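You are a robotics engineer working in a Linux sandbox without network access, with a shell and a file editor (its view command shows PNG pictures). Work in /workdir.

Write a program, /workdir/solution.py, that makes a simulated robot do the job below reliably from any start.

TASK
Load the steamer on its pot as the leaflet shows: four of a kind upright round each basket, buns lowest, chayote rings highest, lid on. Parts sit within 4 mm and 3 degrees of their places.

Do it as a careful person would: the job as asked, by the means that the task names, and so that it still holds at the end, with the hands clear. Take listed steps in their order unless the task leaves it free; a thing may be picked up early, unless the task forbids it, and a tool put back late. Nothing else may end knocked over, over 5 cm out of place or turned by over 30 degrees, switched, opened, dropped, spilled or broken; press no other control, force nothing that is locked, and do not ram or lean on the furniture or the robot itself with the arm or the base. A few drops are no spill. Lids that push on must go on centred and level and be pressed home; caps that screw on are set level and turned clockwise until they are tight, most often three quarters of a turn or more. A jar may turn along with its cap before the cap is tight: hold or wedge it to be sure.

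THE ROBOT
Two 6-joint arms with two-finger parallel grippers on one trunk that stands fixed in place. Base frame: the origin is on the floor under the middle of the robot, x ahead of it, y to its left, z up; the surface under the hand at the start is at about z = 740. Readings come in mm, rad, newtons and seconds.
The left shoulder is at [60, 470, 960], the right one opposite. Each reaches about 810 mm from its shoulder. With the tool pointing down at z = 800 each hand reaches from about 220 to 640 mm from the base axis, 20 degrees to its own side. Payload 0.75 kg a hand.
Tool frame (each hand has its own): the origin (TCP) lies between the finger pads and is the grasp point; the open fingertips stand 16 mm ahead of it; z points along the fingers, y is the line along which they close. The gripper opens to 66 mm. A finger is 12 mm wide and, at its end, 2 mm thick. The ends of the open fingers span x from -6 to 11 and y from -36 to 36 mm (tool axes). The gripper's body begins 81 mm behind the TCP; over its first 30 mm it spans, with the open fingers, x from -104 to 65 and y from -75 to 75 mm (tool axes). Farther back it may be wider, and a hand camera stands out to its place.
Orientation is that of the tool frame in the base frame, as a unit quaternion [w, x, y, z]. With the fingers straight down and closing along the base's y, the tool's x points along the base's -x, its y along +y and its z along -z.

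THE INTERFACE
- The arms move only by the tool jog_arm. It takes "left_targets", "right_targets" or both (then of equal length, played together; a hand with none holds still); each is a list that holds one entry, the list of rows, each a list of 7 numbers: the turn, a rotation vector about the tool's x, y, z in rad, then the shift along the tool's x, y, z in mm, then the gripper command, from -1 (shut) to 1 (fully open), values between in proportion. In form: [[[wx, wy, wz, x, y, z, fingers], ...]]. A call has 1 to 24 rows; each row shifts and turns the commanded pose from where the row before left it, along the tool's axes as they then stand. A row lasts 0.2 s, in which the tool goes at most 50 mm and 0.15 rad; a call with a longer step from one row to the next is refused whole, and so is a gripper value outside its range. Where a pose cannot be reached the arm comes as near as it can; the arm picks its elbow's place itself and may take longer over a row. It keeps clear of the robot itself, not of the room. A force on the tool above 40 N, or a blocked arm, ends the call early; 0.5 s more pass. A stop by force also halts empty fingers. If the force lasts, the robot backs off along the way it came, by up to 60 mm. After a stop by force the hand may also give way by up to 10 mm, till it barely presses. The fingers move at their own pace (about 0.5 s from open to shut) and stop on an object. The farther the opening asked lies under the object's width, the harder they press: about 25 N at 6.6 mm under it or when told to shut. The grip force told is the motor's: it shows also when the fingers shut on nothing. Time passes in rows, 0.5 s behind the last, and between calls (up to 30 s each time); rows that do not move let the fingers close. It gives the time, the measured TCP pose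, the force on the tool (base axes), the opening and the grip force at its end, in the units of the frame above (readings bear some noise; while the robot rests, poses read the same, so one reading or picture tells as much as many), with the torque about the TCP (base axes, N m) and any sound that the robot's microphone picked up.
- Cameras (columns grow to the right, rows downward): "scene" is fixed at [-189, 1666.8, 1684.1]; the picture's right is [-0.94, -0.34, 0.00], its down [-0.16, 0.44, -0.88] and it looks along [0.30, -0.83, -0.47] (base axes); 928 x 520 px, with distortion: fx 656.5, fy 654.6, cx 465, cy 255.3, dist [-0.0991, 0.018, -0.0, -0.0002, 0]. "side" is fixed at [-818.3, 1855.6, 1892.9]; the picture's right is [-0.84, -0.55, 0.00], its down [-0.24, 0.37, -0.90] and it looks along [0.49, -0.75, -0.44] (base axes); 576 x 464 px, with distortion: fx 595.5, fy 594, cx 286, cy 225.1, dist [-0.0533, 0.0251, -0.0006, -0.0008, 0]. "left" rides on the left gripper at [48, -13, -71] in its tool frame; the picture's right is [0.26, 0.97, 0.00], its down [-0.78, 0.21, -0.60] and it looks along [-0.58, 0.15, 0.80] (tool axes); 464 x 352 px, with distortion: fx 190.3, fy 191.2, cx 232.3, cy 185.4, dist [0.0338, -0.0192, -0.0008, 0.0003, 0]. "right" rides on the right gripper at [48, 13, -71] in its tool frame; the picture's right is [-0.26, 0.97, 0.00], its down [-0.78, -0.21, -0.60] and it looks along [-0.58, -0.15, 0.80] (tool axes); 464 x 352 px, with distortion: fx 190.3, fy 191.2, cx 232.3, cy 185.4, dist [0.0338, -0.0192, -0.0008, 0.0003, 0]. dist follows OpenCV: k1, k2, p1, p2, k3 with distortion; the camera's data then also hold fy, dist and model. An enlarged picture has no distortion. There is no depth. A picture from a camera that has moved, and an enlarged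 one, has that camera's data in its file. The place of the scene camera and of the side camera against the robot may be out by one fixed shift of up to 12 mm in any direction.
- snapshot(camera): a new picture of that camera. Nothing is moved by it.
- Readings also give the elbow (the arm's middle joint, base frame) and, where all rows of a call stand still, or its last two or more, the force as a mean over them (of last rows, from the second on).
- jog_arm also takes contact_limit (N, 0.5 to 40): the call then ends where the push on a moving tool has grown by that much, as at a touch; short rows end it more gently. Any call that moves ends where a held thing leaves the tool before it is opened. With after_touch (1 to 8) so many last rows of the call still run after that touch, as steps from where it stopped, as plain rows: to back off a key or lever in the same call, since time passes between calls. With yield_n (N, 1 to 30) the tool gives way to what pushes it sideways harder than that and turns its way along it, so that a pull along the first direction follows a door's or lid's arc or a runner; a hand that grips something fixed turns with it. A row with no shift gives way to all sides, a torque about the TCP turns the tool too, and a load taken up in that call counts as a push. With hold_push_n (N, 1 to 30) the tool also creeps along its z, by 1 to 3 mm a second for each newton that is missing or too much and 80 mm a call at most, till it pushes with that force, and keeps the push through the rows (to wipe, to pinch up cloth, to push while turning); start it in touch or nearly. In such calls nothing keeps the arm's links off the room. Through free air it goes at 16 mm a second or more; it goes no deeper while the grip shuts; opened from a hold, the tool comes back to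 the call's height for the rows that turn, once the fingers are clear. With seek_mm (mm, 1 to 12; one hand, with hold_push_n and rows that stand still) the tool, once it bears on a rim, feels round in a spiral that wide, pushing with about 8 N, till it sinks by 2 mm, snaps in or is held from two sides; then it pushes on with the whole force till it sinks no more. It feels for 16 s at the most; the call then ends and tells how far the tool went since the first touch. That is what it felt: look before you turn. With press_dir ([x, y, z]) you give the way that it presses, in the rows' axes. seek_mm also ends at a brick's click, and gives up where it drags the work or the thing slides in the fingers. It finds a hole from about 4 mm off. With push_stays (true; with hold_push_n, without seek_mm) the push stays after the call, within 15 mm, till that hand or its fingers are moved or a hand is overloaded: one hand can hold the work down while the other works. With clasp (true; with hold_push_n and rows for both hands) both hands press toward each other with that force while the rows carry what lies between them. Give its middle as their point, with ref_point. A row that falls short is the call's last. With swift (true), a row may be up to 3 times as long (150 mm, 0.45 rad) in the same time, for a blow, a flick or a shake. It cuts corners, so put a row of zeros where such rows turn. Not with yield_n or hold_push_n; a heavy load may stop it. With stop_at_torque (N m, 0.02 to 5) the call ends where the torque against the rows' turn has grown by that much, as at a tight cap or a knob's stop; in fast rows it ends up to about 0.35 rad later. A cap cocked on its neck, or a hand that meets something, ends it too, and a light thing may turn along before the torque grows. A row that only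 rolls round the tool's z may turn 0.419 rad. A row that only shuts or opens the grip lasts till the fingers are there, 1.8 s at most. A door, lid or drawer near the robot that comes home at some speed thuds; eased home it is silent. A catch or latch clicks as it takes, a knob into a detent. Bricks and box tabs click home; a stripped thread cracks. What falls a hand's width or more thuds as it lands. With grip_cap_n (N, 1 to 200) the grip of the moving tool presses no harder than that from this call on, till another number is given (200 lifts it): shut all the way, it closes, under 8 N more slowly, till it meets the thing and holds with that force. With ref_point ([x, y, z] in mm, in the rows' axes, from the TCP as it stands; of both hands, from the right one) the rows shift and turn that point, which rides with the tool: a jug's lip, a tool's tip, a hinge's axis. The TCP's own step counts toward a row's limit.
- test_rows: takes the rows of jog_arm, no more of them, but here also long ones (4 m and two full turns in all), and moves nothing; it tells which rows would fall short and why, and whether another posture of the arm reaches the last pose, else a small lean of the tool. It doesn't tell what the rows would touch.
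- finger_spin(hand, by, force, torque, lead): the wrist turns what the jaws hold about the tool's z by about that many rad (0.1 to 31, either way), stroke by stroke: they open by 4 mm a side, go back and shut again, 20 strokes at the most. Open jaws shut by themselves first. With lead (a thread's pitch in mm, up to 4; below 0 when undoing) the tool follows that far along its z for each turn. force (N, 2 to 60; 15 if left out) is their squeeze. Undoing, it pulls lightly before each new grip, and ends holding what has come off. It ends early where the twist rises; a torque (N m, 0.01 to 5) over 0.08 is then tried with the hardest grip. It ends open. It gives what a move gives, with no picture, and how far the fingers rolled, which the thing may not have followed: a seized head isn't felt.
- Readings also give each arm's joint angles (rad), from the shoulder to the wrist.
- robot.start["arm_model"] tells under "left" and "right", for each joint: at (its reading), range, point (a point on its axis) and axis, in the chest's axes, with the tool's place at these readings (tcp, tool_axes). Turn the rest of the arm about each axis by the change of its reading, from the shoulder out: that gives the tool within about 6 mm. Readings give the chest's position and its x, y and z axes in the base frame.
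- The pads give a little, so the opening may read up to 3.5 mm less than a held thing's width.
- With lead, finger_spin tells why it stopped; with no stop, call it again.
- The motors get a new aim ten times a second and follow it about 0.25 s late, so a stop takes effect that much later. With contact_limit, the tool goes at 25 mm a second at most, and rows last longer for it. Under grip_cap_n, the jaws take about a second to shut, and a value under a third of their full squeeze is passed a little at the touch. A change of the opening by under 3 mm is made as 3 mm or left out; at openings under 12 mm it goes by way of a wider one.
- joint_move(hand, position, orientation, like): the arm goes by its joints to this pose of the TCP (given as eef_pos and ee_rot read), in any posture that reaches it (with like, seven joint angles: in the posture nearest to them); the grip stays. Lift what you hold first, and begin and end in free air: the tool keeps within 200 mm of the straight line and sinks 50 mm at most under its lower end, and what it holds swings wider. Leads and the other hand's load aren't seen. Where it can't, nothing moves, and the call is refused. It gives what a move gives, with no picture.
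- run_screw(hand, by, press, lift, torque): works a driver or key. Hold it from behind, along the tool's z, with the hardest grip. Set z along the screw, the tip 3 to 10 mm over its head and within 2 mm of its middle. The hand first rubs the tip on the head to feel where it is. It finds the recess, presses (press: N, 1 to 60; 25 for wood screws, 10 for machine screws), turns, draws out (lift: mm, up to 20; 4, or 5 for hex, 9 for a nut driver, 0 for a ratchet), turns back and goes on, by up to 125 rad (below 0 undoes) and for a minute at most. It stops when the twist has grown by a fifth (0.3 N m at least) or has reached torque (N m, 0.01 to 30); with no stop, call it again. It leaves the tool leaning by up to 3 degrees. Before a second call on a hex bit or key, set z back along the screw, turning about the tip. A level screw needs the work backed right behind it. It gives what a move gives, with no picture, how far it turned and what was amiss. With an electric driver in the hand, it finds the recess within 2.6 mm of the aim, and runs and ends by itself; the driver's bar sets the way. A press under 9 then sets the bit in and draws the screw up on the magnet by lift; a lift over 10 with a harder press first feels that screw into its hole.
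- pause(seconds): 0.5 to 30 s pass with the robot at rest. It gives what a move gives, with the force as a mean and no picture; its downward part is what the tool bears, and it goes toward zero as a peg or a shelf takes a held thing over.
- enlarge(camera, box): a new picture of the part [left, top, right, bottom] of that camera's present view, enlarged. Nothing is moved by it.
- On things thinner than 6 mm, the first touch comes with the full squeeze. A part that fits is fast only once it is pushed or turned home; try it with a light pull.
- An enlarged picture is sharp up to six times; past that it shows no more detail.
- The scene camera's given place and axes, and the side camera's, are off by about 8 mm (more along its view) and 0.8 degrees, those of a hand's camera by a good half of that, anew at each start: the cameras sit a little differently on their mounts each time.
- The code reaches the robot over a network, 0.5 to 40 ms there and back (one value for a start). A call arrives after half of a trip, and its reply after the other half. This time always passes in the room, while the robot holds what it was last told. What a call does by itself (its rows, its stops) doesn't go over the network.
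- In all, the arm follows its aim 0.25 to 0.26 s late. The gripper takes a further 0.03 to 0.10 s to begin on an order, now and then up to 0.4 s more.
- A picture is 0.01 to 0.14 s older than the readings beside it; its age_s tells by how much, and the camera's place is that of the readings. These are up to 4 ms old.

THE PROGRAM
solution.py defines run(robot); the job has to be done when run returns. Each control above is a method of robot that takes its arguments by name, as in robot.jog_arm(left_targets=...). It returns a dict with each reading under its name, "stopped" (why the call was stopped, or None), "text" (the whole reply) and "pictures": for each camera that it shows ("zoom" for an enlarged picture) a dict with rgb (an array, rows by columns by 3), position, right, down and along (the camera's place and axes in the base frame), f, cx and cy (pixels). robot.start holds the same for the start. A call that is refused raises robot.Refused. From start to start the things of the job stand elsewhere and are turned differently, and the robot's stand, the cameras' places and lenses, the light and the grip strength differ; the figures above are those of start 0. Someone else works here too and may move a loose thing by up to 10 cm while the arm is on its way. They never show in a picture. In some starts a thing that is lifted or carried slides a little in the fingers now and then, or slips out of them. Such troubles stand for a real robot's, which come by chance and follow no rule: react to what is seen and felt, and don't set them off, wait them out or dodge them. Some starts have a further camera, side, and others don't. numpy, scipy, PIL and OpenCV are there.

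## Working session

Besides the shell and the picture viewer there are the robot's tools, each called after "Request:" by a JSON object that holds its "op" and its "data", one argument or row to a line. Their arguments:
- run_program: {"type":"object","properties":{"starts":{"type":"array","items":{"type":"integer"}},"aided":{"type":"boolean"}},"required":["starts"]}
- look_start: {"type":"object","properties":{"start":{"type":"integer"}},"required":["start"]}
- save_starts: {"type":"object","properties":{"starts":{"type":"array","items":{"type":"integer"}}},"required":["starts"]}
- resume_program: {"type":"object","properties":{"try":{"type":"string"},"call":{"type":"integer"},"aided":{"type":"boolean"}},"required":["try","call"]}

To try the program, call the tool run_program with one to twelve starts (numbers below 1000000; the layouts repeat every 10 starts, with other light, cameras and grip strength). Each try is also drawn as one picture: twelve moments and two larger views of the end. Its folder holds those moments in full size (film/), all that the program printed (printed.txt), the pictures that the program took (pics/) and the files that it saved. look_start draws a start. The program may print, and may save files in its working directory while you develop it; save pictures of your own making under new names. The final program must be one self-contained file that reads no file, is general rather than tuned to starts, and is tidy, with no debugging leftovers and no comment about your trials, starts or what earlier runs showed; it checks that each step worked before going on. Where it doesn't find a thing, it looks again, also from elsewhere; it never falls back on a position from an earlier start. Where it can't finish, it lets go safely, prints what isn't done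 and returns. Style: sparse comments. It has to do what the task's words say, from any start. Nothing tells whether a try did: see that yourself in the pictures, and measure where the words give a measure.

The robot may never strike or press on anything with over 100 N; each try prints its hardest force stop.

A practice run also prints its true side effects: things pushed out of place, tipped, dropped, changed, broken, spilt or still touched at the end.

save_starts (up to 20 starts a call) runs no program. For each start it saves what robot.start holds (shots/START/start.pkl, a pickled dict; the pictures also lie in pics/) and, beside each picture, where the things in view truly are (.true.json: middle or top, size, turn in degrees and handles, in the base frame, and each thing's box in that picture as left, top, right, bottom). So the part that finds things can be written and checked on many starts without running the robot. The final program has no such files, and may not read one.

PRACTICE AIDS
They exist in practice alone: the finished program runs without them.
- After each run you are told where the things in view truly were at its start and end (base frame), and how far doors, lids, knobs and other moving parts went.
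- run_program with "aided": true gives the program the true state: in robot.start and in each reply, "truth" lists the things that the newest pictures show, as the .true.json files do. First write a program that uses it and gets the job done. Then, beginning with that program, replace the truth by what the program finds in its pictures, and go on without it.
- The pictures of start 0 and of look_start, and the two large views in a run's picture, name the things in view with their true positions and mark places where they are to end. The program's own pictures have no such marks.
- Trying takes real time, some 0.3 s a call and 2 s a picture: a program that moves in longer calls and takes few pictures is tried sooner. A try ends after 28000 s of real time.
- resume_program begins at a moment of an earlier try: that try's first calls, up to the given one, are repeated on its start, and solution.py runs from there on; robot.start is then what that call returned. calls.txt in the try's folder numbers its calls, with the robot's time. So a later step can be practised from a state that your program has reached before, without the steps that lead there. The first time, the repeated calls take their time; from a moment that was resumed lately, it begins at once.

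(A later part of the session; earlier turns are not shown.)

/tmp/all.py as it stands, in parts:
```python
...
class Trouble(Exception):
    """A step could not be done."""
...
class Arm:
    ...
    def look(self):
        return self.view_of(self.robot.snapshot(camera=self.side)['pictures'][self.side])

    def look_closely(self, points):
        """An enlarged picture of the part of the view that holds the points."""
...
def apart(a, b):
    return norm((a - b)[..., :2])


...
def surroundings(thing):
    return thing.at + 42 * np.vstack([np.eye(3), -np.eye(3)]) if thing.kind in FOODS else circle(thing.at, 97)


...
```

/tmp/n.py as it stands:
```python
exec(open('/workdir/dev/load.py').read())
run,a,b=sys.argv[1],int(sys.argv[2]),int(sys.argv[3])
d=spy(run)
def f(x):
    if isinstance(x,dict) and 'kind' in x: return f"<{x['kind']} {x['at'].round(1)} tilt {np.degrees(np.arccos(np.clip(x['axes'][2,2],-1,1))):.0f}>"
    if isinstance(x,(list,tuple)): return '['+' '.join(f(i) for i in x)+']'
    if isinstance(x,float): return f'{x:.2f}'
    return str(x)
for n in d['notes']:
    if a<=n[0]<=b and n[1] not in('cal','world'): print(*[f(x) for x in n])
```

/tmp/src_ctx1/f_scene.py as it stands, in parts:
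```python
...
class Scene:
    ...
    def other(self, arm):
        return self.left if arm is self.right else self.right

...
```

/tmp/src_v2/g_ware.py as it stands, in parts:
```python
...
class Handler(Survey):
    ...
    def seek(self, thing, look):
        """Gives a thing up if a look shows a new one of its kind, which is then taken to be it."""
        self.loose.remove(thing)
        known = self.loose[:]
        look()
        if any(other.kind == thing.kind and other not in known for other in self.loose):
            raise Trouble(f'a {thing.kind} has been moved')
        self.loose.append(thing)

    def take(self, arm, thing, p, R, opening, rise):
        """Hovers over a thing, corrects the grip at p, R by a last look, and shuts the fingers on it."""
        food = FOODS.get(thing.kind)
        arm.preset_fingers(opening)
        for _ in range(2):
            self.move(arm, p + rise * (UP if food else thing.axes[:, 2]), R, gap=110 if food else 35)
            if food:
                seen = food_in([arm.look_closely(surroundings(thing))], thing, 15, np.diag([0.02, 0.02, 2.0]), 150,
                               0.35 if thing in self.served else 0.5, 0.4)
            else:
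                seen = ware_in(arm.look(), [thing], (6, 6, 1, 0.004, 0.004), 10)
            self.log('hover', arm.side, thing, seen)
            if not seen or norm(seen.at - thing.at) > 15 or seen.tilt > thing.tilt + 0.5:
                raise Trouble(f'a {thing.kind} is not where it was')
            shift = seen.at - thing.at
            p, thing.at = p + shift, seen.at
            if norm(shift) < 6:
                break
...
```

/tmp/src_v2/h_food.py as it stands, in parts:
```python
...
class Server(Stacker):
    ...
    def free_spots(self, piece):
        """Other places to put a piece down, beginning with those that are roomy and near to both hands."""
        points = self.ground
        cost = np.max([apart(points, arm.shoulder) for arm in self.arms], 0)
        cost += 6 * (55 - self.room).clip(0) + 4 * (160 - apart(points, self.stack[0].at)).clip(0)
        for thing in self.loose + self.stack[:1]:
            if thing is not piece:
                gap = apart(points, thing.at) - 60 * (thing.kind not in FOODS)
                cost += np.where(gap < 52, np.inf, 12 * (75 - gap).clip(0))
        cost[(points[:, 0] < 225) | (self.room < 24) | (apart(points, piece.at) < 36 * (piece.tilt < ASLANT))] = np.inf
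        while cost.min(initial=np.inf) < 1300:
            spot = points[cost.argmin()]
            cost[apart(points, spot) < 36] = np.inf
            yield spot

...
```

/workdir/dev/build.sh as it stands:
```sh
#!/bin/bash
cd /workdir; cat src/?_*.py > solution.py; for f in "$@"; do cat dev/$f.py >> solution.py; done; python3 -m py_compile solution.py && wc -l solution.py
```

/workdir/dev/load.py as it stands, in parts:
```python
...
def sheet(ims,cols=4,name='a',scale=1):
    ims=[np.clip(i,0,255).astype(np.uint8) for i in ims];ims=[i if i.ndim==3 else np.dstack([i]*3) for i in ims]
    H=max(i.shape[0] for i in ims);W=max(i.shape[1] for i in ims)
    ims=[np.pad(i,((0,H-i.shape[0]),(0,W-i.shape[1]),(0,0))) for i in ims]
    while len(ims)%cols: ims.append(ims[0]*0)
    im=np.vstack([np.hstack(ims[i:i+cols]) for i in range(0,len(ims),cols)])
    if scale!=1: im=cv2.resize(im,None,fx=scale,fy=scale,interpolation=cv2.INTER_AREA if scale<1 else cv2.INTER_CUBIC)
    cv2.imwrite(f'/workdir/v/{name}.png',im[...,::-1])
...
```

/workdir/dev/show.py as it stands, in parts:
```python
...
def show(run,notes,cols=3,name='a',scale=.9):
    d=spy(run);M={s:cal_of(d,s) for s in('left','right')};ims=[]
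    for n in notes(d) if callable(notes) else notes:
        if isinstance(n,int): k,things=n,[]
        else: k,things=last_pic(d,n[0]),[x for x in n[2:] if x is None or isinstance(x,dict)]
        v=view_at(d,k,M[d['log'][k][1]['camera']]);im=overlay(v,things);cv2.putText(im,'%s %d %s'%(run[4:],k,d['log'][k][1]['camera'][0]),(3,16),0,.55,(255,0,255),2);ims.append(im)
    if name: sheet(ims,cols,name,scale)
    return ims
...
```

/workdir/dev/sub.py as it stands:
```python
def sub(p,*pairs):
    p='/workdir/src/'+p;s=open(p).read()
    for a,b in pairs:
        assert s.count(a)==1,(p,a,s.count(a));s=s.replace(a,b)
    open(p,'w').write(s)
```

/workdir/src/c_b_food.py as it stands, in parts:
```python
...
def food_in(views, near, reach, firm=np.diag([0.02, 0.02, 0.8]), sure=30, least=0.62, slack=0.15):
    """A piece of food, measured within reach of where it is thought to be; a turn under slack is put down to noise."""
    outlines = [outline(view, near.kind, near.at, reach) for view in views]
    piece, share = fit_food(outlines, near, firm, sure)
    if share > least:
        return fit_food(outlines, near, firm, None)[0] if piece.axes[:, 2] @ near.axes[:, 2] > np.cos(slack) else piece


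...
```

```bash
cd /workdir; cat > /tmp/e9.py <<'EOF'
exec(open('dev/sub.py').read())
sub('h_food.py',
('''        """Other places to put a piece down, beginning with those that are roomy and near to both hands."""''',
'''        """Other places to put a piece down, first those that are roomy, near to both hands and far from the edge."""'''),
('''        for thing in self.loose + self.stack[:1]:
''','''        cost += 2 * (self.front + 120 - points[:, 0]).clip(0)
        for thing in self.loose + self.stack[:1]:
'''),
('''np.inf) < 1300:''','''np.inf) < 1450:'''))
sub('g_ware.py',
('''        """Gives a thing up if a look shows a new one of its kind, which is then taken to be it."""
        self.loose.remove(thing)
        known = self.loose[:]
        look()
        if any(other.kind == thing.kind and other not in known for other in self.loose):
            raise Trouble(f'a {thing.kind} has been moved')
        self.loose.append(thing)
''','''        """Gives a thing up if a look shows a new one of its kind elsewhere, which is then taken to be it."""
        self.loose.remove(thing)
        known = self.loose[:]
        look()
        found = [other for other in self.loose if other.kind == thing.kind and other not in known]
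        if found:
            nearest = min(found, key=lambda other: apart(other.at, thing.at))
            if apart(nearest.at, thing.at) > 20:
                raise Trouble(f'a {thing.kind} has been moved')
            self.loose.remove(nearest)
            thing.at, thing.axes = nearest.at, nearest.axes
        self.loose.append(thing)
'''),
('''                seen = food_in([arm.look_closely(surroundings(thing))], thing, 15, np.diag([0.02, 0.02, 2.0]), 150,
                               0.35 if thing in self.served else 0.5, 0.4)
''','''                views, firm = [arm.look_closely(surroundings(thing))], np.diag([0.02, 0.02, 2.0])
                seen = food_in(views, thing, 15, firm, 150, 0.35 if thing in self.served else 0.5, 0.4)
                seen = seen or food_in(views, thing, 2, firm, 150, 0.55, 0.4)
'''))
EOF
python3 /tmp/e9.py; sed -n '/^def outline/,/^def fit_food/p' src/c_b_food.py
```

```text
def outline(view, kind, near, reach):
    step, half = 0.4, 28.0 + reach
    frame, grain = tipped(unit(view.at - near)), (near - view.at) @ view.axes[:, 2] / view.focal[0]
    offsets = np.arange(-half, half + step / 2, step)
    flat = np.stack(np.meshgrid(offsets, offsets), -1)
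    pixels = view.project(near + flat @ frame[:, :2].T)
    free, rgb = sample(view.free, pixels), sample(view.rgb, pixels)
    body, filling = colour_maps(view, kind, pixels)
    if kind != 'bun':
        seam = step * round(1 + 5 * np.clip(grain, 0, 2))
        body = np.maximum(body, cv2.dilate(filling, np.uint8(disc(0, seam, step) > 0)))
        body = cv2.morphologyEx(body, cv2.MORPH_CLOSE, np.uint8(disc(0, 3.2, step) > 0))
    inside = cv2.filter2D(np.where(free > 0.99, body, body.mean()), -1, disc(0, 17, step))
    slopes = np.dstack(np.gradient(blur(body, 1.5))[::-1]) * (blur(free, 2) > 0.98)[..., None]
    slopes /= norm(slopes)[..., None] + 0.03
    band = disc(14.5, 20, step)
    outward = unit(np.dstack(np.mgrid[:len(band), :len(band)][::-1]) - (len(band) - 1) / 2 + 1e-6)
    edge = -sum(cv2.filter2D(slopes[..., k].astype(np.float32), -1, band * outward[..., k]) for k in (0, 1))
    score = 0.3 * inside + 3 * edge - 2e-4 * norm(flat) ** 2
    middle = flat.reshape(-1, 2)[np.where(norm(flat) <= reach, score, -np.inf).argmax()]
    if kind != 'bun':
        white = brightest(view)
        glare = ramp(rgb[..., 1] / white, 0.86, 0.95) * ramp(rgb[..., 1] - rgb[..., 0], -14, -4)
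        body = np.max([body, glare, ramp(rgb.min(-1) / white, 0.78, 0.9)], 0)

    def ray(spot):
        return unit(near + spot @ frame[:, :2].T - view.at)

    radii, ways = np.arange(8.0, 27.0, step / 2), heading(degrees(0, 354, 6))[:, :2]
    shift, wooden = 0, np.float32((kind == 'bun') * ramp(sample(view.redness, pixels), 0.07, 0.15))
    for _ in range(3 if kind == 'bun' else 1):
        middle = middle + shift
        spokes = middle + ways[:, None] * radii[:, None]
        falls = -gaussian_filter1d(sample(blur(body, 0.8), (spokes + half) / step), 2, axis=1, order=1) * 5
        merit = falls.clip(0, 0.5) * (1 + 0.04 * radii) + 0.2 * falls
        best = (merit * (1 - 0.6 * sample(wooden, (spokes - 3 * ways[:, None] + half) / step))).argmax(1)
        rows, open_view = np.arange(len(best)), sample(free, (spokes + half) / step) > 0.99
        in_sight = open_view[:, radii < 19].all(1)
        good = in_sight & open_view[rows, np.minimum(best + 4, len(radii) - 1)] & (falls[rows, best] > 0.15)
        shift = (good * (radii[best] - 16).clip(-4, 4)) @ ways / 25
    bleed = (0.4 if kind == 'bun' else 0.8) * grain
    found = Outline(view, ray(middle), ray((spokes[rows, best] - bleed * ways)[good]), in_sight.sum())
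    filling = filling * (norm(flat - middle) < 21) * (free > 0.99)
    area = filling.sum() * step ** 2
    if kind == 'bun':
        axis, found.pleated = pleat_axis(rgb[..., 2], flat - middle, free > 0.99)
        found.pleats = frame @ axis
    elif area > 25:
        centre = np.tensordot(filling, flat) / filling.sum()
        found.filling = ray(centre)
        warmth = np.log((rgb[..., 0] + 10) / (rgb[..., 2] + 10))
        shifts = circle(np.zeros(3), 11, 8)[:, :2].round().astype(int)
        ring = np.sort([np.roll(blur(warmth, 1.5), shift, (0, 1)) for shift in shifts], 0)
        score = (blur(warmth, 3) - ring[-2]) * (norm(flat - centre) < 7)
        peak = flat.reshape(-1, 2)[score.argmax()]
        if area > 130 and score.max() > 0.08 and norm(peak - centre) < 6.3:
            weights = (score - score.max() / 2).clip(0) * (norm(flat - peak) < 4)
            found.dot = ray(np.tensordot(weights, flat) / weights.sum())
    return found


def fit_food(outlines, near, firm, sure):
```

```bash
cd /workdir; cat > /tmp/e9.py <<'EOF'
exec(open('dev/sub.py').read())
sub('c_b_food.py',
('''    shift, wooden = 0,''','''    # A bun's shading pulls its middle aside, and an edge with wood on its inner side is not the bun's.
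    shift, wooden = 0,'''))
EOF
python3 /tmp/e9.py; python3 /tmp/n.py 029_start179 328 340;  python3 /tmp/n.py 029_start179 455 470; python3 /tmp/n.py 029_start203 160 176;  python3 /tmp/n.py 029_start173 545 600; python3 dev/ev.py '029_*'; cat > /tmp/s5.py <<'EOF'
exec(open('/workdir/dev/show.py').read().split("if __name__")[0])
ims=show('029_start179',[333,463,464],name=None)+show('029_start203',[169],name=None)+show('029_start177',[243],name=None)
sheet(ims,5,'a',.66)
EOF
python3 /tmp/s5.py
```

```text
329 slot right 1 [ 0.08  0.71 -0.24] [-0.08 -0.71  1.04]
332 left <dumpling [455.8  -6.7 878.2] tilt 0> False [-0.78 -0.41  0.28]
334 examine right <dumpling [ 602.2 -491.7  762. ] tilt 0> <dumpling [ 596.7 -498.   758.6] tilt 30>
334 T 334 a chayote was taken for something else
336 examine right <dumpling [ 678.5 -432.2  760.7] tilt 0> <dumpling [ 680.  -432.1  759. ] tilt 76>
338 examine right <dumpling [ 680.  -432.1  759. ] tilt 76> <dumpling [ 681.1 -433.5  756.3] tilt 85>
339 aside right <dumpling [ 681.1 -433.5  756.3] tilt 85> [324.17 104.71 740.  ] -5.19 [25.   20.    2.58]
458 watch <basket [484.5 -29.5 957.8] tilt 2> <basket [484.6 -29.4 957.4] tilt 2> <basket [485.  -26.8 905.5] tilt 0>
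458 in [-0.02 -0.81  3.94] [-0.38 -0.37  0.17] 2.28
461 watch <basket [484.6 -29.4 957.4] tilt 2> <basket [485.7 -28.1 953.4] tilt 1> <basket [485.  -26.8 905.5] tilt 0>
461 done basket [ 0.02 -1.43 -0.11] 0.56 0.28
463 examine right <chayote [ 431.6 -335.7  765. ] tilt 0> None
464 T 464 a chayote has been moved
467 examine right <chayote [ 564.8 -255.9  762.8] tilt 0> <chayote [ 561.5 -257.5  766.2] tilt 0>
468 direct right <chayote [ 561.5 -257.5  766.2] tilt 0> 0 [False -0.52 5.00]
161 hover right <bun [ 424.8 -174.5  764.8] tilt 0> <bun [ 425.4 -173.5  764.7] tilt 0>
163 down [ 0.66 -0.04 -1.35]
164 shut bun 30.50
170 hand <bun [385.9  41.3 804.1] tilt 1> <bun [386.2  41.3 803.7] tilt 1> [0.17 0.05 0.51]
170 T 170 the place for putting food down is taken
547 watch <basket [543.4 125.1 996.4] tilt 3> <basket [545.9 126.6 995.6] tilt 4> <basket [555.  114.  905.2] tilt 0>
548 align 0.21 [ 0.   -0.85 -0.99 -0.44 -0.02  0.41]
550 watch <basket [555.1 113.1 971.4] tilt 3> <basket [555.1 113.1 971.4] tilt 3> <basket [555.  114.  905.2] tilt 0>
551 align 0.17 [ 0.   -0.85 -0.99 -0.44 -0.02  0.41 -0.06]
558 watch <basket [555.6 111.8 965.5] tilt 3> <basket [555.6 111.8 965.4] tilt 3> <basket [555.  114.  905.2] tilt 0>
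558 over [ 0.35  0.15 12.22] [ 0.33 -0.14 -0.15]
564 watch <basket [555.2 111.4 957.8] tilt 3> <basket [555.4 111.2 958.3] tilt 2> <basket [555.  114.  905.2] tilt 0>
564 in [ 0.21 -0.9   5.12] [-0.07 -0.25 -0.06] 2.46
567 watch <basket [555.4 111.2 958.3] tilt 2> <basket [555.  112.7 953.9] tilt 0> <basket [555.  114.  905.2] tilt 0>
567 done basket [-0.44 -1.74  0.73] 0.12 0.11
567 T 567 the basket does not sit right
570 plan basket 5.57 5.58 1.71 {'p': array([ 71.48, -10.39, -10.77]), 'R': array([[ 0.16,  0.98, -0.06],
       [ 0.93, -0.17, -0.34],
       [-0.34,  0.  , -0.94]])}
575 hover left <basket [554.4 111.7 953.6] tilt 0> <basket [554.8 111.8 953.7] tilt 0>
577 down [-0.01  0.63 -3.07]
578 shut basket 4.20
583 watch <basket [542.  124.9 996.9] tilt 3> <basket [543.5 126.6 996.6] tilt 3> <basket [555.4 114.1 904.5] tilt 0>
584 align 0.02 [ 0.   -0.85 -0.99 -0.44 -0.02  0.41 -0.06  0.28]
586 watch <basket [554.7 112.5 972.3] tilt 2> <basket [554.9 112.3 972.5] tilt 2> <basket [555.4 114.1 904.5] tilt 0>
587 align 0.02 [ 0.   -0.85 -0.99 -0.44 -0.02  0.41 -0.06  0.28  0.31]
591 watch <basket [555.7 112.4 965.3] tilt 2> <basket [555.4 112.2 965.4] tilt 2> <basket [555.4 114.1 904.5] tilt 0>
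591 over [ 0.17 -0.05 12.91] [-0.17 -0.51 -0.05]
596 watch <basket [554.7 112.4 957.2] tilt 2> <basket [554.8 112.7 956.6] tilt 2> <basket [555.4 114.1 904.5] tilt 0>
596 in [-0.32  0.46  4.12] [-0.15 -0.61 -0.06] 2.45
599 watch <basket [554.8 112.7 956.6] tilt 2> <basket [554.7 113.7 954. ] tilt 0> <basket [555.4 114.1 904.5] tilt 0>
599 done basket [-1.15 -0.87  1.51] 0.45 -0.05
029_start170 B1 true [-1  0] +0 bel [-1.   0.1] +0.4 | B2 true [-1  0] +0 bel [-0.7 -0.8] +0.0 | B3 true [-1  0] +0 bel [-0.8  0. ] +0.0 | B4 true ? +0 bel [0.5 1.1] -0.1
      food 1.7 0.7 0.4 1.0 0.8 0.4 0.8 0.7 1.0 1.5 0.7 1.8
029_start171 B1 true [0 0] +1 bel [-0.  1.] +0.4 | B2 true [0 0] +1 bel [0.5 0.2] +0.1 | B3 true [-1 -1] +1 bel [-0.6 -1. ] -0.2 | B4 true ? +0 bel [-0.2 -1.4] -0.1
      food 1.4 0.9 0.5 0.7 1.9 0.9 1.4 0.5 0.8 0.9 1.4 0.7
029_start172 B1 true [0 1] +0 bel [-0.   0.6] -0.0 | B2 true [0 2] +0 bel [0.6 1.8] +0.0 | B3 true [1 3] +1 bel [1.2 1.9] +0.4 | B4 true ? +0 bel [-0.1  1.9] +0.7
      food 2.4 1.8 1.5 1.5 3.0 0.9 0.7 0.8 3.7 2.7 2.4 2.5
029_start173 B1 true [ 1 -1] +1 bel [ 0.6 -0.4] +1.1 | B2 true [-1 -1] +1 bel [-1.4 -1.4] +0.9 | B3 true [-1 -1] +0 bel [-2.1 -1.8] -0.1 | B4 true [-13  13] +1 bel [-0.8 -2.3] +0.0
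      food 0.8 0.2 1.2 1.2 0.8 1.2 1.2 1.2 1.2 0.2 0.2 1.6
029_start174 B1 true [-1 -1] +0 bel [-1.2 -0.3] +0.1 | B2 true [-1 -1] +0 bel [-0.6 -0.7] +0.1 | B3 true [0 0] +0 bel [-0.1  0.1] -0.5 | B4 true [-11  12] +0 bel [-1.1  1.5] -0.1
      food 1.2 1.6 1.3 0.7 0.3 2.3 1.7 1.2 1.6 1.3 0.3 1.0
029_start175 B1 true [ 1 -1] +1 bel [0.8 0.1] +1.1 | B2 true [-1  0] +0 bel [-0.5  1. ] +0.3 | B3 true [ 0 -2] +0 bel [-0.5 -0.9] -0.2 | B4 true [-11  15] +0 bel [ 0.4 -0.9] -0.1
      food 2.0 1.2 1.2 2.1 0.9 1.7 0.3 0.8 1.5 1.2 0.8 1.8
029_start176 B1 true [1 0] +1 bel [0.9 0.1] +0.6 | B2 true [-1 -1] +0 bel [-0.7 -1.2] -0.1 | B3 true [-1 -2] +0 bel [-0.9 -2.1] -0.1 | B4 true [-21  18] -9 bel [ 1.  -1.2] -0.4
      food 1.8 0.8 1.1 2.1 0.2 1.1 0.2 1.1 1.2 0.2 1.3 1.2
029_start177 B1 true [-1  0] +0 bel [-1.1  0.6] +0.1
      food 0.8 1.0 0.8 1.9
029_start178 B1 true [0 0] +0 bel [-0.   0.3] +0.4 | B2 true [-1 -1] +0 bel [-0.6 -0.7] -0.0 | B3 true [-1 -1] +0 bel [-0.8 -0.7] -0.0
      food 1.8 1.5 0.6 2.5 1.7 0.6 0.6 1.7 0.9 1.5 2.3
029_start179 B1 true [-1  0] +0 bel [-0.7  0.2] +0.2 | B2 true [-2  0] -1 bel [-2.1 -0.5] -0.4 | B3 true [-2 -1] +0 bel [-1.4 -1.8] +0.3 | B4 true [-21  17] -9 bel [-0.5 -1.3] -0.2
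      food 1.3 2.2 1.0 1.9 2.0 2.2 2.3 1.0 2.0 1.3 2.5 1.0
029_start183 B1 true [1 1] +0 bel [1.  0.5] -0.0 | B2 true [0 0] +1 bel [-0.4 -0.8] +0.7 | B3 true [0 0] +1 bel [-0.3 -0.8] +0.3 | B4 true ? +0 bel [ 0.1 -0.2] -0.0
      food 1.6 2.0 0.2 0.2 0.2 1.6 1.1 0.2 1.0 1.2 1.1 2.4
029_start203 B1 true [-1  0] +1 bel [-0.3 -0.1] -0.1 | B2 true [-1  1] +1 bel [-0.1  0. ] +0.3 | B3 true [ 0 -1] +1 bel [ 0.3 -1.5] +0.4 | B4 true ? +0 bel [ 1.  -0.3] -0.1
      food 1.0 1.6 0.2 1.2 3.0 2.0 0.2 1.6 1.0 0.8 1.1 1.2Traceback (most recent call last):
  File "/tmp/s5.py", line 2, in <module>
    ims=show('029_start179',[333,463,464],name=None)+show('029_start203',[169],name=None)+show('029_start177',[243],name=None)
        ~~~~^^^^^^^^^^^^^^^^^^^^^^^^^^^^^^^^^^^^^^^^
  File "<string>", line 25, in show
KeyError: 'camera'
```

```bash
cd /workdir; sh dev/build.sh spy
```

```text
2535 solution.py
```

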